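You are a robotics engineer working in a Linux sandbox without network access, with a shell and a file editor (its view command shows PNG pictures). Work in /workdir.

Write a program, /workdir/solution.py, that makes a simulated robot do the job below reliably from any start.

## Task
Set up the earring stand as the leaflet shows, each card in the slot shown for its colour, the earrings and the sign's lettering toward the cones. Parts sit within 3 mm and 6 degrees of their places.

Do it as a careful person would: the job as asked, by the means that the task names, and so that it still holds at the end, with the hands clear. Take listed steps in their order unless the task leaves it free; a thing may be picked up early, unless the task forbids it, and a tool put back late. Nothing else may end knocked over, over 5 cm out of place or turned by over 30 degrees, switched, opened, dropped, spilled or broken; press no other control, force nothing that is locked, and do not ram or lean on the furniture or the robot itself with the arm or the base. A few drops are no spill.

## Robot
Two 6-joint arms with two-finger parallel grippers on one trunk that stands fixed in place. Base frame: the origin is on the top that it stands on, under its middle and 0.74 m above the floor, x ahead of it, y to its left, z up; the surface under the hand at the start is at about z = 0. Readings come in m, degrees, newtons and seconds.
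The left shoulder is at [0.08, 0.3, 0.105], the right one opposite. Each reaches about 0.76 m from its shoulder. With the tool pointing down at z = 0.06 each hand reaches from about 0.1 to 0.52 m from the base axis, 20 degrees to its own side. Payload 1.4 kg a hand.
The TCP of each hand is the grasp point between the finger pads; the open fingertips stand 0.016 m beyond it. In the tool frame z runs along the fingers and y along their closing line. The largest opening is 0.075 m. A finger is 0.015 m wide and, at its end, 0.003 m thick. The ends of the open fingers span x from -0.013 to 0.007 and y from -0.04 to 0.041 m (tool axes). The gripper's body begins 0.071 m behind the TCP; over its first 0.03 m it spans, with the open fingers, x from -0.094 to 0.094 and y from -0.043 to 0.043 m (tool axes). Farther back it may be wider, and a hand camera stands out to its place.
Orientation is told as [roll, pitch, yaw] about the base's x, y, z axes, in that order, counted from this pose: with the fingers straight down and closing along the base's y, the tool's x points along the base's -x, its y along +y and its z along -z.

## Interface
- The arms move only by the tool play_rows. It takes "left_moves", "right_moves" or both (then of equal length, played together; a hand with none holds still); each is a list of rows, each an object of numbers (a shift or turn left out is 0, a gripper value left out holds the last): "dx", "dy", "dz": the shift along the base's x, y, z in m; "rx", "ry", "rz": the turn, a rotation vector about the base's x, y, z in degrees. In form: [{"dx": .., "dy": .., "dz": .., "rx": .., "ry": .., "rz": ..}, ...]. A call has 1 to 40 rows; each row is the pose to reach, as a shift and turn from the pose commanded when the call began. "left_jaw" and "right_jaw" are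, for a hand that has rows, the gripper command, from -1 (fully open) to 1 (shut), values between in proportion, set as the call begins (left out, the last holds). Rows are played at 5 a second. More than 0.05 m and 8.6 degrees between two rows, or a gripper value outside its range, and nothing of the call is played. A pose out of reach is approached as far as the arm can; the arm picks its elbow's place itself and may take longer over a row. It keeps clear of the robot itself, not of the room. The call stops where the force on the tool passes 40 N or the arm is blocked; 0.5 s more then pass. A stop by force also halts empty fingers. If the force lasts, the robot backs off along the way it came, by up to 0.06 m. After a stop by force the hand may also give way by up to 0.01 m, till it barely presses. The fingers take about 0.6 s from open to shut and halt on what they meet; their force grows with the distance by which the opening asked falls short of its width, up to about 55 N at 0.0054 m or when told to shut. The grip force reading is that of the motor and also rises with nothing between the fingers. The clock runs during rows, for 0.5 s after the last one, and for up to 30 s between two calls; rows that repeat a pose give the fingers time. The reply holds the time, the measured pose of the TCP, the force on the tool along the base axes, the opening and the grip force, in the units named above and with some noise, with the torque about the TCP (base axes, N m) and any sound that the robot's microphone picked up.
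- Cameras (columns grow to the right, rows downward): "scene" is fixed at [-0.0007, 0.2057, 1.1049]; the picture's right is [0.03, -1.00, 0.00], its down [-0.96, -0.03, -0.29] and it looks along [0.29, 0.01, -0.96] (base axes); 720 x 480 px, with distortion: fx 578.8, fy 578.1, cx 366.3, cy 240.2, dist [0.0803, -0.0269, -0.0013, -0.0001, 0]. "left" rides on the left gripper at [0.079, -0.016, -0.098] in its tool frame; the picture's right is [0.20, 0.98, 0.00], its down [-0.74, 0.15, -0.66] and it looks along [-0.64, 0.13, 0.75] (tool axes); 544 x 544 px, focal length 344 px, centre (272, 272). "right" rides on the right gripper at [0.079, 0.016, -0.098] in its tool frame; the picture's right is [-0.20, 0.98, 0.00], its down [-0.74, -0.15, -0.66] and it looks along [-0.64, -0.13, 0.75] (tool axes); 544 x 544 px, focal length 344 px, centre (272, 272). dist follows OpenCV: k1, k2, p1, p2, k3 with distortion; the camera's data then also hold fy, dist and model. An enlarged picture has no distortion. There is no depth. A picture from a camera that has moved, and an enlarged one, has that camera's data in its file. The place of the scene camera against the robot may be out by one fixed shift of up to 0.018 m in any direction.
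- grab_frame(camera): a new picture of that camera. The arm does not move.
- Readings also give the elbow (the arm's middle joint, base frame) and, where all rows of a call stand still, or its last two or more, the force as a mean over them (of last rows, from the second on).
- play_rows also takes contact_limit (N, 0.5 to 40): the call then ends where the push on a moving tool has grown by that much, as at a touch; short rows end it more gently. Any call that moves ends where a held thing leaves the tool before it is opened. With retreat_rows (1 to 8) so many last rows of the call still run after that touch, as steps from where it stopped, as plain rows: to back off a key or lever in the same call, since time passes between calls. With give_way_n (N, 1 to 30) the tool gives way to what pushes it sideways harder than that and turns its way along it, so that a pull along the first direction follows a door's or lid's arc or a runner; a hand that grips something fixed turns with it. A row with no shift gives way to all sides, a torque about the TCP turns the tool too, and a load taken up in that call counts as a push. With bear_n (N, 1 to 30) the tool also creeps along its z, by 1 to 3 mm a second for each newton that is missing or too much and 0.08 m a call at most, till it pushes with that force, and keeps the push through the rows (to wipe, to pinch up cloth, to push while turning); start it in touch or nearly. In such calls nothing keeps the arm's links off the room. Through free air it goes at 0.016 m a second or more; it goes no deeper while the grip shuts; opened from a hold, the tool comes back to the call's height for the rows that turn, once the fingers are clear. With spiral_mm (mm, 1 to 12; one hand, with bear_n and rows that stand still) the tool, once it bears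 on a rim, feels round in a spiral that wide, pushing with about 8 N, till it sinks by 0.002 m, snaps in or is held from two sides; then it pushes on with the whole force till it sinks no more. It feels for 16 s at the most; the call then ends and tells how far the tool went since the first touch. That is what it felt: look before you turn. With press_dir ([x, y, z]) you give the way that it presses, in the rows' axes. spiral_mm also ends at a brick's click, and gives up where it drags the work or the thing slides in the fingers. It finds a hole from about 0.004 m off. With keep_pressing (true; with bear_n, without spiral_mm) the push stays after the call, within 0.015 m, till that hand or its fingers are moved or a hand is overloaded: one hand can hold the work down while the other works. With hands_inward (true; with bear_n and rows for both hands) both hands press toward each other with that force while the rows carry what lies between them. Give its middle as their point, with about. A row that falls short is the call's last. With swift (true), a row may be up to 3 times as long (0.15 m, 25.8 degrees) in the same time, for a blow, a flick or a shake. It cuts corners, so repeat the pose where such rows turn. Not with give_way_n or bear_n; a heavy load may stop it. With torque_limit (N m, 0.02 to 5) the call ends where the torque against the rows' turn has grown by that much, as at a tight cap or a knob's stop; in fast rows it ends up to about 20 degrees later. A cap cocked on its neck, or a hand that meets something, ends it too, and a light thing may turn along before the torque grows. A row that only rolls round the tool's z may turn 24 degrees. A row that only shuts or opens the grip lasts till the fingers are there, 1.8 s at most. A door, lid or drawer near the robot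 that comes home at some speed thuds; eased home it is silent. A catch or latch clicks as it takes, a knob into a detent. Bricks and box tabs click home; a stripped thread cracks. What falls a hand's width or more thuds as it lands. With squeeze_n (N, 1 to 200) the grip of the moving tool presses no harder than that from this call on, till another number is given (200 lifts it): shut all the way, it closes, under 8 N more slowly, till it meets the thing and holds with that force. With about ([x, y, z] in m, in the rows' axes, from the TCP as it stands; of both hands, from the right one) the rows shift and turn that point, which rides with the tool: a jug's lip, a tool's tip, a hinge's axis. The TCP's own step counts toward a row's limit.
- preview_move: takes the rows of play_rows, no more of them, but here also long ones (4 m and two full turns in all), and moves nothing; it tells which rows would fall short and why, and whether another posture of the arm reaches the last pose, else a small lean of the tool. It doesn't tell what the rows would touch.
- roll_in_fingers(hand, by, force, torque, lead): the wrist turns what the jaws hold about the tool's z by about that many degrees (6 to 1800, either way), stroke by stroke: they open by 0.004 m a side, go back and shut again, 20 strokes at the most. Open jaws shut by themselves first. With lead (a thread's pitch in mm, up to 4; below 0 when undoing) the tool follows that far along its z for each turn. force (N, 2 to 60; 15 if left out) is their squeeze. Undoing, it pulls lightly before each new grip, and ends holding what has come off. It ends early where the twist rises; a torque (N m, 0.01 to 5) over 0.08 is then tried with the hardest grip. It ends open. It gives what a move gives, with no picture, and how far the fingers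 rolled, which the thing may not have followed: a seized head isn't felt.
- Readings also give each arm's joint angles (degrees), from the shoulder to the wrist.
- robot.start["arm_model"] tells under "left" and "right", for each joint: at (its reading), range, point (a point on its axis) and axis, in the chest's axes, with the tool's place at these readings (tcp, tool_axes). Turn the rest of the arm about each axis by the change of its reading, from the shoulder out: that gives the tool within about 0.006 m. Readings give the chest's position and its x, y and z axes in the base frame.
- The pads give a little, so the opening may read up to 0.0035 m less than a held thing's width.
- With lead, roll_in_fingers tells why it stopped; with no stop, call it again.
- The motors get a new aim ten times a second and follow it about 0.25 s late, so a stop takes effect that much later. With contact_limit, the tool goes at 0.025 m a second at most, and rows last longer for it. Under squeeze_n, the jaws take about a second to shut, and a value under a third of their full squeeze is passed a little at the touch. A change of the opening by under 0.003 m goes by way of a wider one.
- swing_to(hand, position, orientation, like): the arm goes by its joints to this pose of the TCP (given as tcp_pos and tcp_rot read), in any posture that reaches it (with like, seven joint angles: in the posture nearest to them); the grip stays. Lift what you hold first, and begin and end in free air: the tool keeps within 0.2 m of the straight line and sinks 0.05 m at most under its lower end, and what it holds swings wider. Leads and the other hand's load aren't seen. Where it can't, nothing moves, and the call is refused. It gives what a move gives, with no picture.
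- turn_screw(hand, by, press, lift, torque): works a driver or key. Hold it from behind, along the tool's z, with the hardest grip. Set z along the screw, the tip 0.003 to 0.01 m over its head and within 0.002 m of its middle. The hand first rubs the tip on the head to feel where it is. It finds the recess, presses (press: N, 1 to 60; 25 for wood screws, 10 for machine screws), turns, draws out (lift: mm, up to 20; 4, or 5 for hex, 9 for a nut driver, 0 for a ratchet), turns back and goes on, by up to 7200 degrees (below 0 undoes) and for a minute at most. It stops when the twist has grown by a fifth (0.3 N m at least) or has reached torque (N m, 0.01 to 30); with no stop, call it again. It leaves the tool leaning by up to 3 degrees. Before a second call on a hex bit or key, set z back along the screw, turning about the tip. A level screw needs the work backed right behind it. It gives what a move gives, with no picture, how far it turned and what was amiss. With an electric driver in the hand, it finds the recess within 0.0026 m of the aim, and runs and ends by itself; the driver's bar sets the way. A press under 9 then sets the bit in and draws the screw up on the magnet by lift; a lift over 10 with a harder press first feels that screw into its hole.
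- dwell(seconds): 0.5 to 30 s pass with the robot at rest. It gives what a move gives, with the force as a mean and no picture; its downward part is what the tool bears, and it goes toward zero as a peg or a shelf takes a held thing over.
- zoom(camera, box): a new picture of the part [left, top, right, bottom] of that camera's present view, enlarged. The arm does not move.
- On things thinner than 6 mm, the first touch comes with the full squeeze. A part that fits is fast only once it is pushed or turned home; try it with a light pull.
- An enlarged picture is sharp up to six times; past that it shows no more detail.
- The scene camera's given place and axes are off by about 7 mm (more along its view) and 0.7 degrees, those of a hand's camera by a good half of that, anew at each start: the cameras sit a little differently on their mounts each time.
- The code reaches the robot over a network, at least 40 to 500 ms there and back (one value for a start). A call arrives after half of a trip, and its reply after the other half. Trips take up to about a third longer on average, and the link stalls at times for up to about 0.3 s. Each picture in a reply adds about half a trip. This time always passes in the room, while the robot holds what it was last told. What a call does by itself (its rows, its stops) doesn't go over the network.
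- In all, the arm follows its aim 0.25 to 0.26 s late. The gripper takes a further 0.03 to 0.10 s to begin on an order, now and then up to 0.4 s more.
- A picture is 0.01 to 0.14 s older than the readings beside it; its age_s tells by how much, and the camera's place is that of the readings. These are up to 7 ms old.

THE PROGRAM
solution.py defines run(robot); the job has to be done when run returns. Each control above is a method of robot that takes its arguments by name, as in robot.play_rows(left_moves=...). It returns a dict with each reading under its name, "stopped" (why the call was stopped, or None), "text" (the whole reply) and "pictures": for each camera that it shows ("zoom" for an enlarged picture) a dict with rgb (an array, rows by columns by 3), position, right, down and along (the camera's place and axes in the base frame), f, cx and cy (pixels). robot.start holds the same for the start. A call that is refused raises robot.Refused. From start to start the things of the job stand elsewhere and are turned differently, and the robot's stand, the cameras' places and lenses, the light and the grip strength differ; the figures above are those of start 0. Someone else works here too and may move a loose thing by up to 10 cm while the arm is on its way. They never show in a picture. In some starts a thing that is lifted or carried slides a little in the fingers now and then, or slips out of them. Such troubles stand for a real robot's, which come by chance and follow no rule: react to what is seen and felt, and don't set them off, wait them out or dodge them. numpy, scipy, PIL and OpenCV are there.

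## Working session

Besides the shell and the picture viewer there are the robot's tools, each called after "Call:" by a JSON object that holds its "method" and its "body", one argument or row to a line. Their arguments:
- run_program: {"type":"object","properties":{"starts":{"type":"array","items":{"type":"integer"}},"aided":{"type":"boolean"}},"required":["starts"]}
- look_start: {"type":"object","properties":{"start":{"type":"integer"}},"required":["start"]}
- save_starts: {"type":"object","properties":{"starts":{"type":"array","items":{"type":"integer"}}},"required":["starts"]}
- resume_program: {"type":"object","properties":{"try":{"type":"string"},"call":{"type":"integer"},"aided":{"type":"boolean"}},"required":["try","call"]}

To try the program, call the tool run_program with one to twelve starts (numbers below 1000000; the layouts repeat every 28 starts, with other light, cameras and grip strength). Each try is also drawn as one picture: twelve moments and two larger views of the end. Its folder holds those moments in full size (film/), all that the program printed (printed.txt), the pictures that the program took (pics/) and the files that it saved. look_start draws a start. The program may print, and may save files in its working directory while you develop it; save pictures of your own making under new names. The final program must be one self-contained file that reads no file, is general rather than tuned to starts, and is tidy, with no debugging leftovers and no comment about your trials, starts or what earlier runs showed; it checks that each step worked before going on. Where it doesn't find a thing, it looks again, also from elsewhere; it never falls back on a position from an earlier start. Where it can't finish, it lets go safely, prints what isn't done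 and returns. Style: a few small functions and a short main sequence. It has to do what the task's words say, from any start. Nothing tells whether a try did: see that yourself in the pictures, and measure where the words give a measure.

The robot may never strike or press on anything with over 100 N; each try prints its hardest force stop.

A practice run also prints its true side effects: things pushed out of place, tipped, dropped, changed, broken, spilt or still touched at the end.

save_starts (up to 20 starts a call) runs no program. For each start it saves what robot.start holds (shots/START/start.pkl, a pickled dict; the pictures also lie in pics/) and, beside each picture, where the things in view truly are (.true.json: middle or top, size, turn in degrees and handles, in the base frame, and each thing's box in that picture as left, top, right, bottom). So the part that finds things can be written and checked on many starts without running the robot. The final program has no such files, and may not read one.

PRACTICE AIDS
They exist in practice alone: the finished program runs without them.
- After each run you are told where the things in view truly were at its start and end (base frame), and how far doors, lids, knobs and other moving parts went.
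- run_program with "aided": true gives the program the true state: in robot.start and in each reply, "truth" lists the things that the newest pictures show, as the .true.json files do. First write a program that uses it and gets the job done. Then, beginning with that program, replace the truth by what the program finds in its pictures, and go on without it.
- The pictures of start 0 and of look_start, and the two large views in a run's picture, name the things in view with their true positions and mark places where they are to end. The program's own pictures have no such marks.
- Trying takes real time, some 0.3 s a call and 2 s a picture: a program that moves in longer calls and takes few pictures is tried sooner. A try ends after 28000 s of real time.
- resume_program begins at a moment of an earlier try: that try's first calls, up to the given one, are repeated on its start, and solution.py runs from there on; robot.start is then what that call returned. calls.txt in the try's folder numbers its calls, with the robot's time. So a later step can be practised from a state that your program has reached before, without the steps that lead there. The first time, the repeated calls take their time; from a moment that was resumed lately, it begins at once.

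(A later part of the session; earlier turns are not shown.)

```bash
cd /workdir; wc -l src/*.py; cat src/build.sh; cat ev.sh src/ev.sh 2>/dev/null
```

```text
    13 src/cb.py
    21 src/cone.py
    18 src/cr.py
    87 src/debug.py
    52 src/dims.py
    35 src/drops.py
     4 src/ed.py
    17 src/fake.py
     2 src/fr.py
    42 src/hb.py
    12 src/hv.py
    21 src/leaf.py
    15 src/lf.py
    23 src/lr.py
     9 src/overlay.py
   175 src/p1_geometry.py
    44 src/p2_kit.py
   223 src/p3_world.py
   394 src/p4_vision.py
   319 src/p5_plan.py
   120 src/p6_bench.py
   128 src/p7_act.py
   263 src/p8_find.py
   365 src/p9_job.py
    15 src/seat.py
    25 src/sim.py
     9 src/sv.py
    34 src/t1.py
    36 src/t2.py
    16 src/t3.py
    28 src/t4.py
    21 src/t5.py
    28 src/td.py
    20 src/truth.py
    40 src/vb.py
     9 src/vo.py
    12 src/vw.py
    11 src/why.py
     8 src/why2.py
    19 src/x5.py
    28 src/x6.py
    16 src/xcommon.py
     1 src/xs.py
  2778 total
#!/bin/bash
# usage: build.sh [extra files...]  (no args = final)
cd /workdir/src; cat p[1-9]_*.py "$@" > /workdir/solution.py; python -c "import ast;ast.parse(open('/workdir/solution.py').read())" && wc -l /workdir/solution.py
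#!/bin/bash
# ev.sh run [from_call to_call]: compact events
python - "$@" <<'P'
import sys,re
lo,hi=(int(sys.argv[2]),int(sys.argv[3])) if len(sys.argv)>3 else (0,1e9)
out=[]
for l in open(f'/workdir/runs/{sys.argv[1]}/log.txt'):
    m=re.match(r'\[(\d+)\|\d+\|\d+\] +(.*)',l)
    if not m or not lo<=int(m[1])<=hi: continue
    c,t=m[1],m[2]
    if t.startswith('ov'): out.append(t.split()[0][2:]+t.split()[1][0]+''.join(':'+x for x in re.findall(r'\*([a-z ]+\d+)',t)))
    elif t.startswith('fit'): out.append('f'+t.split()[-1][1:])
    elif t.startswith('mark'): out.append('m'+t.split()[-1])
    elif t.startswith('jaws') and ' 0.0 ->' in t: out.append('shut'+t.split()[4])
    elif t.startswith('spotted') and len(t)>9: out.append(re.sub(' +',' ',t))
    elif re.match('DROP|PRINT|TRUTH|TAKE|REVIEW',t): out.append('\n'+c+' '+re.sub(' +',' ',t.replace('PRINT Trying again:','!').replace('display ','').replace('stopped in row','row'))[:105]+' |')
    elif re.match('ROUTE|INSERT|inspected',t): out.append(re.sub(r"[',]| +(?= )",'',t.replace('inspected','insp')))
print(*out)
P
```

```bash
cd /workdir/src; wc -c p*.py; cat p9_job.py
```

```text
  7000 p1_geometry.py
  2988 p2_kit.py
 11070 p3_world.py
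 22227 p4_vision.py
 17875 p5_plan.py
  7064 p6_bench.py
  5983 p7_act.py
 13382 p8_find.py
 16420 p9_job.py
104009 total

# ---------------------------------------------------------------- handling a part

FINGERTIPS = np.array([[0, 0, 0.016], [-0.02, 0, -0.01]])


def best_opening(bench, arm, q, width):
    """The opening around a part that leaves the fingers most room."""
    openings = np.minimum(width + np.array([0.005, 0.008, 0.012, 0.018, 0.026]), FULL_OPENING)
    gaps = gauge(bench, arm, skip=[arm.load])(np.tile(q, (len(openings), 1)), openings)
    return openings[np.argmax(np.minimum(gaps, (openings - width) / 2) + 0.05 * openings)]


def expect(bench, view, *things):
    """Corrects the belief by a picture, which must not show that one of these things has gone."""
    match = observe(bench, view, *things)
    for thing in things:
        if match.get(thing, 1) < (0.45 if thing.parent else GOOD_MATCH) and not thing.trusted:
            raise Trouble(f"the {thing.name} isn't where it was")


def holds(arm, width):
    """Whether the opening fits a part of that width; a card is too thin for it to tell."""
    return 0.6 * width - 0.0015 < arm.opening < 1.1 * width + 0.003


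def check_load(bench, arm):
    """Learns from a picture how the load lies in the fingers, and makes sure that it is still there."""
    part = arm.load
    match = observe(bench, hand_view(bench, arm), part) if holds(arm, arm.width) else None
    if match is None or match.get(part, 1) < 0.25 and arm.opening < 0.0005:
        lose_load(arm)
        raise Trouble(f"the {part.name} isn't in the hand")
    return match


def take(bench, part, arm, grip):
    """Closes the hand on the part, wherever that is."""
    def goal():
        return part.pose() @ grip.pose

    set_jaws(bench, arm, best_opening(bench, arm, arm.solve(goal()), grip.width))
    lookout = arm.solve(goal() @ shift(y=-0.028 * arm.side, z=-0.055))
    if joint_room(lookout) > 2 and gauge(bench, arm)(lookout[None])[0] > 0.012:
        travel(bench, arm, lookout)
    else:
        travel(bench, arm, arm.solve(goal()), short=0.06)
    expect(bench, hand_view(bench, arm), part)
    travel(bench, arm, arm.solve(goal()))
    if not part.parent:
        expect(bench, hand_view(bench, arm), part)
    if settle(bench, arm, goal(), FINGERTIPS, 0.0012, 3) > 0.005:
        raise Trouble(f"the hand didn't get to the {part.name}")
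    if shallow(part, grip):
        glide(bench, arm, goal() @ shift(z=0.007), touching=True)
    off = change(EYE, inv(arm.pose()) @ goal()) * [1, 0, 1, 0, 1, 0]
    part.trusted, part.slots = False, [part.pose()] * bool(part.parent and part.parent not in bench.arms)
    set_jaws(bench, arm, 0, squeeze_n=40)
    if not holds(arm, grip.width):
        raise Trouble(f"the hand missed the {part.name}")
    part.put(arm, twist(off), (1, 0.4, 1, 0.7, 1.5, 0.7), inv(grip.pose))
    arm.load, arm.width = part, grip.width


def let_go(bench, arm):
    opening = best_opening(bench, arm, arm.q, max(arm.opening, arm.width))
    arm.load = None
    set_jaws(bench, arm, opening)
    step_back(bench, arm)


def pick_up(bench, part, step):
    park(bench, bench.other(step.arm), goal=step.arm.solve(part.pose() @ step.grip.pose))
    take(bench, part, step.arm, step.grip)
    glide(bench, step.arm, shift(z=part.kind.rise + MM) @ step.arm.pose())
    check_load(bench, step.arm)


def display(bench, arm, facing):
    """Holds the load above the table so that the scene camera looks at it from this direction."""
    q, view = random_postures(60000), View(bench.overview, bench.camera, [], [])
    poses = arm.base.pose() @ joint_frames(arm.side, q)[-1] @ inv(arm.pose()) @ arm.load.pose() @ shift(*arm.load.shape.middle)
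    local = inv(view.camera.pose()) @ poses
    costs = 5 * (local[:, :3, :3] @ facing * local[:, :3, 3]).sum(1) / norm(local[:, :3, 3], axis=1)
    costs += norm((q - arm.q) * JOINT_REACH, axis=1) + 3 * poses[:, 2, 3]
    costs += 9 * ~(view.inside(view.project(local[:, :3, 3]), 60) & in_reach(poses[:, :3, 3]))
    k = np.argsort(costs)[:1500]
    k = k[gauge(bench, arm, load_points(arm))(q[k]) >= 0.03][:40]
    for i in k:
        points = apply(poses[i], arm.load.shape.grid - arm.load.shape.middle)
        costs[i] += 6 * sum(behind(view.eye(), *spheres, points).mean() for spheres in (arm.spheres(q[i]), bench.other(arm).spheres()))
    travel(bench, arm, q[k[costs[k].argmin()]])


def turn_right(bench, part):
    """Shows a part that had fallen to the cameras till its marks tell which way round it is."""
    arm, marks = part.parent, part.kind.marks
    view, scores = hand_view(bench, arm), np.zeros(len(marks.flips))
    for _ in range(7):
        observe(bench, view, part)
        scores += [mark_score(view, marks, part.pose() @ flip) for flip in marks.flips]
        flip = marks.flips[np.argmax(scores + 0.02 * rng.random(len(scores)))]
        if scores.max() > max(np.sort(scores)[-2], 0) + 0.12:
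            part.rest, part.fallen = part.rest @ flip, False
            return
        display(bench, arm, flip[:3, :3] @ marks.facing)
        view = scene_view(bench, part.middle(), 0.02 + norm(part.shape.high - part.shape.low) / 2)
    raise Trouble(f"it can't be told which way round the {part.name} is")


def hand_over(bench, part, step):
    giver = part.parent
    park(bench, step.arm, goal=step.meeting)
    travel(bench, giver, step.meeting)
    part.doubt((0.7, 0.1, 0.7, 0.2, 1, 0.2))
    take(bench, part, step.arm, step.grip)
    let_go(bench, giver)


def occupant(bench, seat):
    return next((part for part in bench.parts if part.seat is seat), None)


def seat_pose(bench, part, seat):
    """Where the part belongs, given how its supports truly stand."""
    pose, supports = bench.plinth.pose() @ seat.pose, [occupant(bench, support) for support in seat.supports]
    if not supports or None in supports:
        return pose
    mates = apply(pose, part.kind.mates)
    moves = np.array([apply(thing.pose() @ inv(thing.frame() @ thing.rest), mate[None])[0] - mate for thing, mate in zip(supports, mates)])
    across = mates[1] - mates[0]
    return changed(pose, np.r_[moves.mean(0), np.cross(across, moves[1] - moves[0]) / (across @ across)])


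def tipping(mates, degrees):
    """Raises the second of two mating points about the first."""
    axis = np.cross(mates[-1] - mates[0], [0, 0, 1])
    return changed(shift(*mates[0]), np.r_[0, 0, 0, axis / (norm(axis) + 1e-9) * degrees * RAD]) @ shift(*-mates[0])


def insert(bench, part, seat, turn):
    """Rubs the held part into its seat in small circles; a long tab goes in corner first."""
    arm, kind = part.parent, part.kind
    mates = apply(inv(arm.pose()) @ part.pose(), kind.mates)

    def tool(height, aside=(0, 0), tip=0, inward=0):
        lean = shift(*inward * (corners[-1] - corners[0])) @ tipping(corners, tip)
        return shift(z=height) @ seat_pose(bench, part, seat) @ shift(*aside) @ lean @ turn @ inv(part.pose()) @ arm.pose()

    def heights():
        return off_by(part.pose(), seat_pose(bench, part, seat) @ turn, kind.mates)[:, 2]

    def look():
        unsure = check_load(bench, arm).get(bench.plinth, 0) < 0.8
        expect(bench, scene_view(bench, part.middle(), 0.17), *[bench.plinth] * int(unsure))

    def rub(rim, radius, tip):
        t = np.linspace(0, 1, 24 if radius > 2 else 10 if radius > 1 else 5)
        angles = np.arange(len(t)) + rng.random() * 7
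        circle = np.c_[np.cos(angles), np.sin(angles) * (1 - 0.13 * tip)] * np.interp(t, [0, 0.15, 0.55, 0.8, 1], [0, 1, 1, 0.3, 0])[:, None]
        poses = [tool(max(rim - np.interp(u, [0, 0.15, 0.6, 1], [-1, 2, 6, 8]) * MM, -0.004), radius * MM * aside,
                      tip * np.interp(u, [0.7, 0.9], [1, 0]), tip / 100 * np.interp(u, [0.5, 0.7, 0.9, 1], [1, -1, -1, 0]))
                 for u, aside in zip(t, circle)]
        drive(bench, arm, arm.solve(np.array(poses)), touching=True)
        return heights().mean() < rim - 0.0045

    part.slots.append(seat_pose(bench, part, seat))
    corners = kind.mates[np.argsort(norm(mates, axis=1))]
    if joint_room(arm.solve(tool(kind.rise, tip=kind.tip))) < 3:
        corners = corners[::-1]
    park(bench, bench.other(arm), goal=arm.solve(tool(kind.rise)))
    travel(bench, arm, arm.solve(tool(kind.rise)), short=0.025)
    part.doubt((0.7, 0.1, 0.7, 0.2, 1, 0.2))
    look()
    travel(bench, arm, arm.solve(tool(kind.rise, tip=kind.tip, inward=kind.tip / 100)))
    rim = kind.depth
    for attempt in range(8):
        if attempt % 2 == 0:
            look()
        settle(bench, arm, tool(rim + 0.004, tip=kind.tip, inward=kind.tip / 100), mates, 0.001, 2)
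        sinking = rub(rim, kind.rub[attempt % len(kind.rub)], kind.tip)
        while sinking and heights().max() > 0.001:
            sinking = rub(heights().mean(), 1, 0)
        part.doubt((0.7, 0.1, 0.7, 0.2, 1, 0.2))
        if heights().max() < 0.0025:
            check_load(bench, arm)
            if heights().max() < 0.004:
                return
        rim = kind.depth if kind.tip else min(kind.depth, heights().max() + 0.002)
        glide(bench, arm, shift(z=rim + 0.004 - heights().mean()) @ arm.pose(), touching=True)
    raise Trouble(f"the {part.name} didn't go in")


def confirm_seat(bench, part, view):
    """Makes sure that the part sits in its seat: by this view, or else by up to three views from close by."""
    unlike = []
    for count in range(4):
        match = observe(bench, close_view(bench, part, unlike) if count else view, part).get(part, 0)
        off = off_by(part.pose(), seat_pose(bench, part, part.seat), part.kind.mates)
        if match > 0.75 - 0.04 * count and norm(off, axis=1).max() < 0.003:
            return
        if count < 3:
            part.put(bench.plinth, part.seat.pose, part.kind.play)
    part.seat = None
    raise Trouble(f"the {part.name} doesn't sit in its place")


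def set_down(bench, part, seat, turn):
    arm = part.parent
    insert(bench, part, seat, turn)
    part.put(bench.plinth, seat.pose, part.kind.play)
    part.seat, bench.plinth.trusted = seat, False
    let_go(bench, arm)
    confirm_seat(bench, part, hand_view(bench, arm))


# ---------------------------------------------------------------- the job

def relocate(bench, thing):
    """Makes sure of a thing's place. If it has gone, tries the slots that it was near, and then looks all around."""
    fallen = thing.kind and (thing.parent or not thing.found())
    if thing.found():
        thing.last = thing.middle()
        thing.trusted = inspect(bench, thing) and (fallen or norm(thing.middle() - thing.last) < 0.005)
        if thing.trusted:
            return
    for pose in thing.slots:
        if norm(thing.put(bench.table, pose, (2, 2, 2, 4, 2, 2)).middle() - thing.last) < 0.06 and inspect(bench, thing):
            return
    thing.pivot, thing.slots = None, []
    if fallen:
        thing.rests, thing.fallen = thing.kind.falls, bool(thing.kind.marks)
    search(bench, [thing], thing.last, 0.1, 0.17 + 0.4 * norm(thing.shape.high - thing.shape.low))


def recover(bench, part):
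    """Brings the hands and the belief back into a known state after trouble."""
    for arm in bench.arms:
        if arm.load and arm.load.parent is arm:
            with suppress(Trouble):
                check_load(bench, arm)
        if not arm.load or arm.load.parent is not arm:
            let_go(bench, arm)
    for arm in sorted(bench.arms, key=lambda arm: bool(arm.load)):
        park(bench, arm)
    if observe(bench, scene_view(bench, bench.plinth.middle(), 0.25), bench.plinth).get(bench.plinth, 0) < 0.75:
        relocate(bench, bench.plinth)
    if part.parent not in bench.arms:
        relocate(bench, part)


def choose(bench, options):
    """The part that is in a hand, or else one that is easy to mount, with its open seats and its route."""
    held = [option for option in options if option[0].parent in bench.arms]
    plans = []
    for part, seats in held or sorted(options, key=lambda option: len(option[0].failures)):
        plans.append((part, seats, *(plan_route(bench, part, seats) if part.found() else (None, None, np.inf))))
        if plans[-1][-1] < (5 if len(options) < 3 else 25):
            break
    return min(plans, key=lambda plan: plan[-1])[:-1]


def mount(bench, part, seats, route, ending):
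    """Takes the part along its route and into a seat, or to a spare place where it can be gripped better."""
    step = route[0] if route else None
    try:
        if route and part.parent not in bench.arms:
            pick_up(bench, part, step)
        if part.fallen and part.parent in bench.arms:
            return turn_right(bench, part)
        if not route:
            raise Trouble(f"no way to its place was found for the {part.name}")
        for step in route[1:]:
            hand_over(bench, part, step)
        set_down(bench, part, *ending)
    except FAULTS as trouble:
        print("Trying again:", trouble)
        part.failures += [(step.arm, step.grip.pose)] if step else []
        return recover(bench, part)
    if not any(part.seat is seat for seat in seats):
        lay(part, part.pose(), FLAT.spread).seat = None


def leaflet_steps(bench):
    """The steps that the leaflet shows, each as its parts with the seats that they may take."""
    sides = [Seat(shift(x * MM, 0.0225, 0.022)) for x in SIDE_X]
    pegs = [Seat(shift(x * MM, -0.066, 0.022)) for x in PEG_X]
    lower, upper = Seat(shift(0, -0.0155, 0.047), sides), Seat(shift(0, 0.0325, 0.097), sides)
    rows = (upper, ("yellow", "blue", "orange", "black")), (lower, ("red", "white", "green", "pink"))
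    return [[(side, sides) for side in bench.sides],
            *[[(rail, [seat]) for rail in bench.rails] for seat in (lower, upper)],
            *[[(bench.cards[colour], [Seat(rail.pose @ shift(x * MM, 0, 0.014), [rail, rail])]) for colour, x in zip(colours, CARD_X)]
              for rail, colours in rows],
            [(bench.sign, [Seat(shift(0, 0.0705, 0.1795), sides)])],
            [(cone, pegs) for cone in bench.cones]]


def open_options(bench, step):
    options = [(part, [seat for seat in seats if not occupant(bench, seat)]) for part, seats in step if not part.seat]
    return [option for option in options if option[1]]


def carry_out(bench, step):
    patience = len(step) + 16
    while open_options(bench, step):
        if patience <= 0:
            raise Trouble("a step couldn't be finished")
        try:
            patience -= 1
            mount(bench, *choose(bench, open_options(bench, step)))
        except FAULTS as trouble:
            print("Trying again:", trouble)
            patience -= 8 * isinstance(trouble, NotFound)


def review(bench):
    """Looks over the finished stand. Tells whether every part still sits in its place."""
    view = plain_view(bench, bench.plinth, 0.24)
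    match = observe(bench, view)
    for part in [part for part in bench.parts if match.get(part, 1) < 0.5]:
        try:
            confirm_seat(bench, part, view)
        except Trouble as trouble:
            print("Checking again:", trouble)
            if not part.seat:
                relocate(bench, part)
    return all(part.seat for part in bench.parts)


def put_aside(bench, arm):
    """Lowers the load onto a free place and lets it go."""
    q, load = random_postures(60000), load_points(arm)
    points = apply(arm.base.pose() @ joint_frames(arm.side, q)[-1], load[::len(load) // 20 + 1])
    k = np.argsort(points[..., 2].mean(1) + 9 * ((points[..., 2].min(1) < 0.02) | ~in_reach(points).all(1)))[:2000]
    clearance = gauge(bench, arm, load)
    travel(bench, arm, q[k[np.argmax(clearance(q[k]) > 0.015)]])
    for _ in range(3):
        glide(bench, arm, shift(z=0.002 - clearance(arm.q[None])[0]) @ arm.pose(), touching=True)
    lay(arm.load, arm.load.pose(), FLAT.spread)
    let_go(bench, arm)


def clear_hands(bench):
    for arm in bench.arms:
        with suppress(*FAULTS):
            if arm.load:
                put_aside(bench, arm)
            park(bench, arm)


def run(robot):
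    bench = Bench(robot)
    steps = leaflet_steps(bench)
    try:
        survey(bench)
        for _ in range(3):
            for step in steps:
                carry_out(bench, step)
            if review(bench):
                break
    except FAULTS as trouble:
        print("Giving up:", trouble)
    clear_hands(bench)
    missing = [part.name for part in bench.parts if not part.seat]
    print("Not done: " + ", ".join(missing) if missing else "The stand is set up.")
```

```bash
cd /workdir/src; cat p8_find.py p6_bench.py
```

```text
# ---------------------------------------------------------------- looking for things

UP = np.array([0, 0, 1.0])


def hand_view(bench, arm):
    picture = bench.robot.grab_frame(camera=arm.name)["pictures"][arm.name]
    return View(picture, arm.camera, bench.things + arm.fingers, bench.arms)


def scene_view(bench, point, radius):
    """An enlarged picture of the scene camera around a point."""
    whole = View(bench.overview, bench.camera, [], [])
    point = apply(inv(bench.camera.pose()), np.array([point]))[0]
    half = whole.size / 2 * np.clip(2 * radius * whole.f / point[2] / whole.size[1], 1 / 6, 1)
    middle = np.clip(whole.project(point), half, whole.size - half)
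    picture = bench.robot.zoom(camera="scene", box=[int(v) for v in (*(middle - half), *(middle + half))])["pictures"]["zoom"]
    return View(picture, bench.camera, bench.things + [finger for arm in bench.arms for finger in arm.fingers], bench.arms)


def wider_doubts(bench, thing):
    """How far a thing may have slid: in the fingers, in its seat or rack, or on the table."""
    if thing.parent in bench.arms:
        return (6, 0.5, 6, 1, 8, 1), (3, 1, 3, 10, 5, 10), (20, 0.5, 20, 1, 20, 1)
    if thing.parent:
        return [(3, 3, 6, 4, 4, 2)] * bool(thing.seat or thing.failures)
    return [(8, 8, 0.1, 0.1, 0.1, 6)]


def observe(bench, view, *wanted):
    """Corrects the belief by a picture. Tells for each thing that should show how well it matched."""
    belief, known = bench.belief, [thing for thing in bench.placed() if thing.eyes and thing is not bench.leaflet]
    match = align(view, known) if known else {}
    for thing in filter(Thing.found, wanted):
        if thing not in known or match.get(thing, 1) < GOOD_MATCH:
            match.update(align(view, [thing]))
        for spread in wider_doubts(bench, thing):
            if match.get(thing, 1) < 0.85:
                before = belief.saved()
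                thing.doubt(spread)
                quality = align(view, [thing]).get(thing, 0)
                if quality > max(0.72, match[thing] + 0.15):
                    match[thing] = quality
                else:
                    belief.x, belief.cov = before
    for thing, quality in match.items():
        thing.eyes += [view.eye()] * int(quality > GOOD_MATCH)
    return match


def vantage(bench, arm, points, distance, toward, unlike):
    """A free posture from which the hand's camera has a good view of these points, from a new side; and its cost."""
    q = random_postures(60000)
    cameras = arm.base.pose() @ joint_frames(arm.side, q)[-1] @ arm.camera.pivot
    target, eyes = np.mean(points, 0), cameras[:, :3, 3]
    local = np.einsum("nji,nj->ni", cameras[:, :3, :3], target - eyes)
    slopes, sight = local[:, :2] / np.maximum(local[:, 2:], 1e-3), (eyes - target) / norm(local, axis=1, keepdims=True)
    costs = 4 * norm(slopes - [0, -0.3], axis=1) + 5 * abs(np.log(np.maximum(local[:, 2], 1e-3) / distance))
    costs += 1.5 * norm((q - arm.q) * JOINT_REACH, axis=1) - 4 * sight @ toward + np.clip(q[:, 2] - 135, 0, None) / 10
    for eye in unlike:
        costs += np.clip(3 - norm(eyes - eye, axis=1) / 0.05, 0, None)
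    k = np.argsort(costs)[:600]
    k = k[gauge(bench, arm, load_points(arm))(q[k]) >= 0.03][:25]
    for i in k:
        costs[i] += 6 * hidden(bench, eyes[i], points).mean()
    return (q[k[costs[k].argmin()]], costs[k].min()) if len(k) else (None, np.inf)


def hidden(bench, eye, points):
    """Which of the points have something well before them, seen from the eye."""
    depth = np.full(len(points), np.inf)
    for thing in bench.placed():
        back = inv(thing.pose())
        depth = np.minimum(depth, thing.shape.cast((back @ np.r_[eye, 1])[:3], (points - eye) @ back[:3, :3].T)[0])
    return (1 - depth) * norm(points - eye, axis=1) > 0.03


def look_at(bench, points, distance, toward=UP, unlike=(), arms=None):
    """A view of these points by the camera of the free hand that is placed best for it."""
    options = [(*vantage(bench, arm, points, distance, toward, unlike), arm) for arm in arms or bench.arms if not arm.load]
    q, _, arm = min(options, key=lambda option: option[1], default=(None,) * 3)
    if q is None:
        raise NoWay("no place to look from was found")
    travel(bench, arm, q)
    return hand_view(bench, arm)


def close_view(bench, thing, unlike):
    """A view of a thing's broad face from close by; the place that it is taken from is added to unlike."""
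    sizes = thing.shape.high - thing.shape.low
    face = thing.pose()[:3, sizes.argmin()] * (np.ptp(np.sort(sizes)[:2]) > 0.02)
    face *= np.sign(face @ (-bench.plinth.pose()[:3, 1] if thing.seat else [-1, 0, 1]))
    view = look_at(bench, apply(thing.pose(), thing.shape.grid[::4]), 0.17 + 0.45 * sizes.max(), 0.7 * UP + 0.6 * face, unlike)
    unlike.append(view.eye())
    return view


def inspect(bench, thing):
    """Looks at a thing from up to three sides. Tells whether it is where it is thought to be."""
    unlike, misses = [], 0
    for _ in range(3):
        match = observe(bench, close_view(bench, thing, unlike), thing).get(thing)
        if match and match > 0.7:
            return True
        misses += match is not None and 1 + (match < 0.4)
        if misses >= 2:
            break
    return False


def looks(bench, middle, spread, radius):
    """Views by the scene camera and by the hands' cameras, always of the likely places that have been seen least."""
    spots = box(np.linspace(0.04, 0.62, 16), np.linspace(-0.48, 0.66, 30), [0.025])
    needs = np.outer([1, 0.3], np.exp(-(((spots[:, :2] - middle[:2]) / spread) ** 2).sum(1) / 2) + 0.02)
    near, unlike = cdist(spots, spots) < radius, []
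    while True:
        by_hand, k = np.unravel_index(np.argmax(needs ** 2 @ near), needs.shape)
        odds = needs[by_hand] * near[k]
        area = rng.choice(spots, 100, p=odds / odds.sum())
        needs[by_hand, near[k]] *= 0.6
        try:
            for arm in bench.arms[:2 - 2 * by_hand]:
                park(bench, arm, area)
            view = look_at(bench, area, 0.2 + radius / 2, unlike=unlike) if by_hand else scene_view(bench, area.mean(0), radius)
        except Trouble as trouble:
            print("Looking elsewhere:", trouble)
            view = scene_view(bench, area.mean(0), radius)
        unlike.append(view.eye())
        shows = view.inside(view.project(apply(inv(view.camera.pose()), spots)), 30) & ~view.blocked(spots, 0.01) & near[k]
        needs[:, shows] *= np.where(np.arange(2) == by_hand, 0.3, 0.7)[:, None]
        yield view


def search(bench, things, middle, spread, radius):
    """Looks for things till each has been spotted in one picture and then seen plainly from close by."""
    wide, spotted, unlike, near_misses = looks(bench, middle, spread, radius), [], [], np.full((1, 3), np.inf)
    for _ in range(16 + 10 * len(things)):
        if not spotted:
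            view = next(wide)
            observe(bench, view)
            spotted = spot(view, [thing for thing in things if not thing.found()])
        else:
            thing = spotted.pop(0)
            view = close_view(bench, thing, unlike)
            match = observe(bench, view, *dict.fromkeys((thing, bench.leaflet))).get(thing, 0)
            earlier = np.sum(norm(near_misses - thing.middle(), axis=1) < 0.015)
            if match < max(0.84 - 0.06 * earlier, 0.7) or overlaps(view, thing, thing.pose()):
                near_misses = np.vstack([near_misses] + [thing.middle()] * int(match > GOOD_MATCH))
                guess, thing.pivot = Guess(thing.pose(), thing.rests[0].spread), None
                spotted += spot(view, [thing], [guess])
        if not spotted and all(thing.found() for thing in things):
            return
    for thing in spotted:
        thing.pivot = None
    raise NotFound("not found: " + ", ".join(thing.name for thing in things if not thing.found()))


def fence_off(bench, unseen):
    """Keeps the arms off the walls and the next table, and above the height of whatever hasn't been seen yet."""
    if bench.card_board.found():
        x, y = bench.card_board.pose()[:2, 3] / MM
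        blocks = [((x + 395, 999), ALL, ALL), (ALL, (y + 880, 999), ALL), (ALL, (-999, y - 330), (0, 80))]
    else:
        blocks = [((660, 999), ALL, ALL), (ALL, (520, 999), ALL)]
    blocks += [((near, 999), ALL, (-99, height)) for near, height in ((-999, 0), (130, 70), (380, 250)) if height <= unseen]
    bench.fence.shape = Shape((None, [box(*block) for block in blocks] + [lathe([(30, 0), (30, 1000)])]))


def wake(bench, arm):
    """Learns from the fingers how the camera sits on the hand, and draws the arm up and back."""
    backdrop = Thing(bench.belief, "backdrop", Shape((GREY, [box(ALL, ALL, (300, 310))]))).put(arm, EYE, np.zeros(6))
    align(View(bench.robot.start["pictures"][arm.name], arm.camera, arm.fingers + [backdrop], []), arm.fingers)
    for goal in (arm.q + [0, -25, 20, -2, 0, 0], np.array([0, -25, 85, 70, 0, 0])):
        path = straight(arm.q, goal)
        follow(bench, arm, path, np.full(len(path), 0.03))


def calibrate(bench, arm, board):
    """Learns the arm's errors by looking at the plinth and a board from several postures."""
    unlike = []
    park(bench, bench.other(arm))
    for thing in (board, bench.plinth, bench.plinth, board):
        view = look_at(bench, apply(thing.pose(), box(span(0, 0.16), span(0, 0.16), [0.02])), 0.28, unlike=unlike, arms=[arm])
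        observe(bench, view)
        unlike.append(view.eye())


def colour_costs(view, cards):
    """How badly each card's colour, in any light, fits what shows at each card's place."""
    gains, costs = np.linspace(-1.2, 1, 23), np.zeros((len(cards), len(cards)))
    lights = np.outer(np.exp(gains), (1, 0.95, 0.86))
    lit = np.log(np.minimum(np.array([card.shape.colour for card in cards])[:, None] * lights, 255) + 15)
    for place, card in enumerate(cards):
        points = apply(card.pose(), box(np.linspace(-20, 20, 9), [0], np.linspace(16, 60, 9)) * MM)
        local = apply(inv(view.camera.pose()), points)
        pixels, slant = view.project(local), (view.eye() - card.middle()) @ card.pose()[:3, 1] / local[0, 2]
        k = view.inside(pixels) & ~view.blocked(points) & (abs(view.render(view.scene(), pixels)[0] - local[:, 2]) < 0.004)
        if k.sum() > 20 and abs(slant) > 0.3:
            seen = np.log(np.median(sample(view.image, pixels[k]), axis=0) + 15)
            costs[:, place] = (((lit - seen) ** 2).sum(2) / 0.09 ** 2 + ((gains + 0.2) / 0.5) ** 2).min(1)
    return costs.clip(0, 20)


def assign(costs):
    """The cheapest place for each row, and by how much the next best assignment is dearer."""
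    rows, places = linear_sum_assignment(costs)
    barred = [costs + 1e6 * np.outer(rows == row, rows == place) for row, place in zip(rows, places)]
    return places, min(each[linear_sum_assignment(each)].sum() for each in barred) - costs[rows, places].sum()


def sort_cards(bench):
    """Tells by their colours which card stands where in the racks; in glare, their backs tell more than their fronts."""
    board, cards, costs, unlike = bench.card_board, list(bench.cards.values()), np.zeros((8, 8)), []
    for count, side in enumerate((-1, 0, 1, -1, 1, 0, 1, -1)):
        toward = 0.7 * (UP + side * board.pose()[:3, 1])
        view = look_at(bench, np.array([card.middle() for card in cards]), 0.27, toward, unlike) if side else scene_view(bench, board.middle(), 0.13)
        unlike.append(view.eye())
        if observe(bench, view, board).get(board, 0) > GOOD_MATCH:
            costs += colour_costs(view, cards)
        places, margin = assign(costs)
        if count and margin > 15 - 2 * count:
            for card, pivot in zip(cards, [cards[place].pivot for place in places]):
                card.pivot = pivot
            return observe(bench, view, *cards)
    raise Trouble("the cards' colours couldn't be told apart")


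def find_leaflet(bench):
    """Looks for the leaflet, first of all behind the boards."""
    x, y, _ = (bench.card_board.middle() + bench.part_board.middle()) / 2 + [0.18, 0, 0]
    if not inspect(bench, lay(bench.leaflet, shift(x, y) @ rot("z", -90), (15, 25, *FLAT.spread[2:]))):
        bench.leaflet.pivot = None
        search(bench, [bench.leaflet], (x, y), 0.15, 0.3)


def plain_view(bench, thing, radius):
    """A view of a thing by the scene camera, with the arms out of the way."""
    for arm in bench.arms:
        park(bench, arm, apply(thing.pose(), thing.shape.grid))
    return scene_view(bench, thing.middle(), radius)


def survey(bench):
    """Finds everything on the table."""
    for arm in bench.arms:
        wake(bench, arm)
    fence_off(bench, 250)
    search(bench, [bench.plinth, bench.part_board, bench.card_board], (0.33, 0.1), (0.15, 0.4), 0.45)
    find_leaflet(bench)
    fence_off(bench, 70)
    face_right(plain_view(bench, bench.plinth, 0.2), bench.plinth)
    calibrate(bench, bench.arms[1], bench.card_board)
    sort_cards(bench)
    calibrate(bench, bench.arms[0], bench.part_board)
    view = close_view(bench, bench.sides[0], [])
    observe(bench, view, *bench.sides, bench.sign)
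    for side in bench.sides:
        face_right(view, side)
    search(bench, bench.rails, bench.part_board.middle(), 0.25, 0.3)
    search(bench, bench.cones, bench.card_board.middle(), 0.25, 0.2)
    fence_off(bench, 0)


# ---------------------------------------------------------------- the bench

Marks = namedtuple("Marks", "facing on off flips")


class Kind:
    """What all parts of a sort have in common: their grips, how they go into a seat, and how they may lie after a fall."""

    def __init__(self, shape, holds, mates, depth, turns, play, falls, marks=None, rub=(1.5, 4, 1.5, 6), tip=0, stands=False):
        self.filling, self.grips, self.falls, self.marks = shape.filling(0.014), grips(shape, *holds), falls, marks
        self.mates, self.depth, self.rise = np.array(mates) * MM, depth * MM, (depth + 5) * MM
        self.turns, self.play, self.rub, self.tip, self.stands = turns, np.array(play), rub, tip, stands


def flips(height, *turns):
    return [shift(z=height * MM) @ turn @ shift(z=-height * MM) for turn in (EYE, *turns)]


def lying(tilt, *ways):
    return [Guess(shift(z=height * MM) @ turn, (4, 4, 3, tilt, tilt, 5)) for height, turn in ways]


FIXTURES = Shape((None, [lathe([(60, 0), (60, 60), (32, 110)])] + [box((15, 105), span(y, 204), (0, 14)) for y in (-300, 300)]))
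FLAT = Guess(EYE, (8, 8, 0.05, 0.02, 0.02, 3))
RAIL_RESTS = [Guess(EYE, (5, 5, 3, 1.5, 1.5, 2))]
CONE_RESTS = [Guess(EYE, (4, 4, 2, 0.3, 0.3, 0)), Guess(shift(z=0.016) @ rot("x", 104), (4, 4, 2, 3, 3, 8))]
ALONG_X, ALONG_Y, ALONG_Z = rot("z", 90), EYE, rot("x", 90)
HALF_TURNS, LENGTHWISE = [rot(axis, 180) for axis in "xyz"], range(-100, 101, 20)


def side_kind():
    points = [(0, 48, h) for h in (152, 130, 108)] + [(0, 52, 85), (0, 52, 55), (0, 52, 25), (0, 30, 78), (0, 10, 70),
                                                      (0, -6, 78), (0, -6, 52), (0, -38, 24), (0, -54, 26), (0, 0, -6)]
    holds = [(ALONG_X, 6, 0, points, 0), (ALONG_Y, 25.7, 25, [(0, 48.2, h) for h in (102, 125, 150)], 15.5),
             (ALONG_Z, 40, 30, [(0, -56, 20)], 15.5)]
    return Kind(SIDE, holds, [(0, -47.5, -15), (0, 42.5, -15)], 15, [(EYE, 0)], (0.4, 0.7, 0.3, 0.3, 1, 0.4),
                lying(4, (3, rot("y", 90)), (3, rot("y", -90))), rub=(4, 6, 8), tip=5)


def rail_kind():
    holds = [(ALONG_Y, 22, 0, box(LENGTHWISE, [0], (21, 5)), 0), (ALONG_Z, 26, 2, box(LENGTHWISE, (-8, 8), [13]), 0),
             *[(rot("x", skew), 27, 15, box(LENGTHWISE, [-skew / 7], [25]), 3) for skew in (-20, 20)]]
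    slots = np.add.outer(CARD_X, (-15, 0, 15)).ravel()
    marks = Marks((0, 0, 1), box(slots, [0], [26]), box(slots, (-7, 7), [26]), flips(13, *rot("x", [90, 180, 270])))
    return Kind(RAIL, holds, box(SIDE_X, [0], [0]), 15, [(EYE, 0), (rot("z", 180), 0)], (0.8, 0.6, 0.5, 1, 0.2, 0.3),
                lying(3, (0, EYE), (11, rot("x", 90)), (26, rot("x", 180))), marks, stands=True)


def card_kind():
    holds = [(ALONG_Y, 1.5, 0, np.vstack([box((-16, 0, 16), [0], (62, 2)), box((-22, 22), [0], (57, 9))]), 0),
             *[(ALONG_X, 48, cost, box([0], [0], (20, 40, 56)), back) for back, cost in ((0, 4), (11, 4), (17.5, 25))],
             *[(ALONG_Z, 64, cost, [(0, 0, 32)], back) for back, cost in ((11, 5), (17.5, 27))]]
    marks = Marks((0, -1, 0), box((-12.2, -7.8, 7.8, 12.2), [-4.5], (24, 25.5, 27)), box((-20, 0, 20), [-1], range(20, 45, 4)), flips(32, *HALF_TURNS))
    return Kind(CARDS["red"], holds, box((-24, 24), [0], [0]), 12, [(EYE, 0), (rot("x", 4), 1), (rot("x", -4), 1)],
                (1, 0.7, 0.5, 4, 0.4, 1), lying(8, (0.8, rot("x", -90)), (8, rot("x", 90))), marks)


def sign_kind():
    holds = [(ALONG_Y, 4, 0, box(range(-120, 121, 20), [0], (40, 8)), 0),
             *[(ALONG_Z, 48, cost, box(LENGTHWISE, [0], [24]), back) for back, cost in ((0, 4), (11, 4), (16.3, 25))]]
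    marks = Marks((0, -1, 0), *[box(range(-80, 81, 4), [-2], heights) for heights in ((35, 37), (11, 13))], flips(24, *HALF_TURNS))
    return Kind(SIGN, holds, box(SIDE_X, [0], [0]), 20, [(EYE, 0)], (0.8, 0.5, 0.5, 2, 0.2, 0.3), lying(4, (2, rot("x", -90))), marks)


def cone_kind():
    holds = [(rot("z", angle), width, cost, [(0, 0, h)], back) for angle in range(0, 180, 10)
             for h, back, width, cost in ((11, 6, 28, 0), (11, 10, 28, 0.5), (9, 12.5, 28, 2), (17, 12.5, 28, 2), (28, 12, 23, 4))]
    return Kind(CONE, holds, [(0, 0, 0)], 14, [(rot("z", angle), 0) for angle in range(0, 360, 20)],
                (1, 1, 0.3, 0.5, 0.5, 0), CONE_RESTS, stands=True)


class Bench:
    """The robot and the things before it."""

    def __init__(self, robot):
        self.robot, self.belief, self.things = robot, Belief(), []
        self.arms = [Arm(self.belief, name, robot.start) for name in ("left", "right")]
        for arm in self.arms:
            q = random_postures(120000)
            tools = joint_frames(arm.side, q)[-1]
            near = (abs(tools[:, :3, 3] - [0.3, 0, 0.27]) < [0.15, 0.16, 0.15]).all(1)
            arm.offers = q[near], tools[near]
        self.overview = robot.start["pictures"]["scene"]
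        self.camera = Thing(self.belief, "scene").put(None, camera_pose(self.overview), (9, 9, 13, 0.7, 0.7, 0.7))
        self.fence = Thing(self.belief, "fence").put(None, EYE, np.zeros(6))
        self.table = self.add("table", TABLE).put(None, EYE, np.zeros(6))
        self.add("fixtures", FIXTURES).put(None, EYE, np.zeros(6))
        self.plinth = self.add("plinth", PLINTH, [FLAT])
        self.card_board, self.part_board, self.leaflet = [
            self.add(name, shape, [FLAT], headings=(-130, -50))
            for name, shape in (("card board", CARD_BOARD), ("part board", PART_BOARD), ("leaflet", LEAFLET))]
        self.sides = [self.add("side", SIDE, [], kind) for kind in [side_kind()] * 2]
        self.rails = [self.add("rail", RAIL, RAIL_RESTS, kind) for kind in [rail_kind()] * 2]
        self.cones = [self.add("cone", CONE, CONE_RESTS, kind) for kind in [cone_kind()] * 2]
        self.sign, kind = self.add("sign", SIGN, [], sign_kind()), card_kind()
        self.cards = {colour: self.add(colour + " card", shape, [], kind) for colour, shape in CARDS.items()}
        self.parts = [thing for thing in self.things if thing.kind]
        self.stock_racks()

    def add(self, name, shape, rests=(), kind=None, headings=(-360, 360)):
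        thing = Thing(self.belief, name, shape)
        thing.rests, thing.kind, thing.headings = rests, kind, headings
        thing.seat, thing.slots, thing.failures, thing.trusted, thing.fallen = None, [], [], False, False
        self.things.append(thing)
        return thing

    def stock_racks(self):
        """Expects the parts in the slots of the boards' racks."""
        for side, x in zip(self.sides, (-0.075, 0.069)):
            side.put(self.part_board, shift(x, 0.109, 0.027) @ rot("z", 90), (0.5, 2.5, 0.4, 0.3, 1.5, 0.5))
        self.sign.put(self.part_board, shift(0, 0.039, 0.009), (1.5, 0.7, 0.3, 2, 0.2, 0.5))
        for card, place in zip(self.cards.values(), box(CARD_X, (-5, 75), [12]) * MM):
            card.put(self.card_board, shift(*place), (1, 1, 0.3, 4, 0.3, 1))

    def placed(self):
        return [thing for thing in self.things if thing.found()]

    def other(self, arm):
        return self.arms[arm is self.arms[0]]
```

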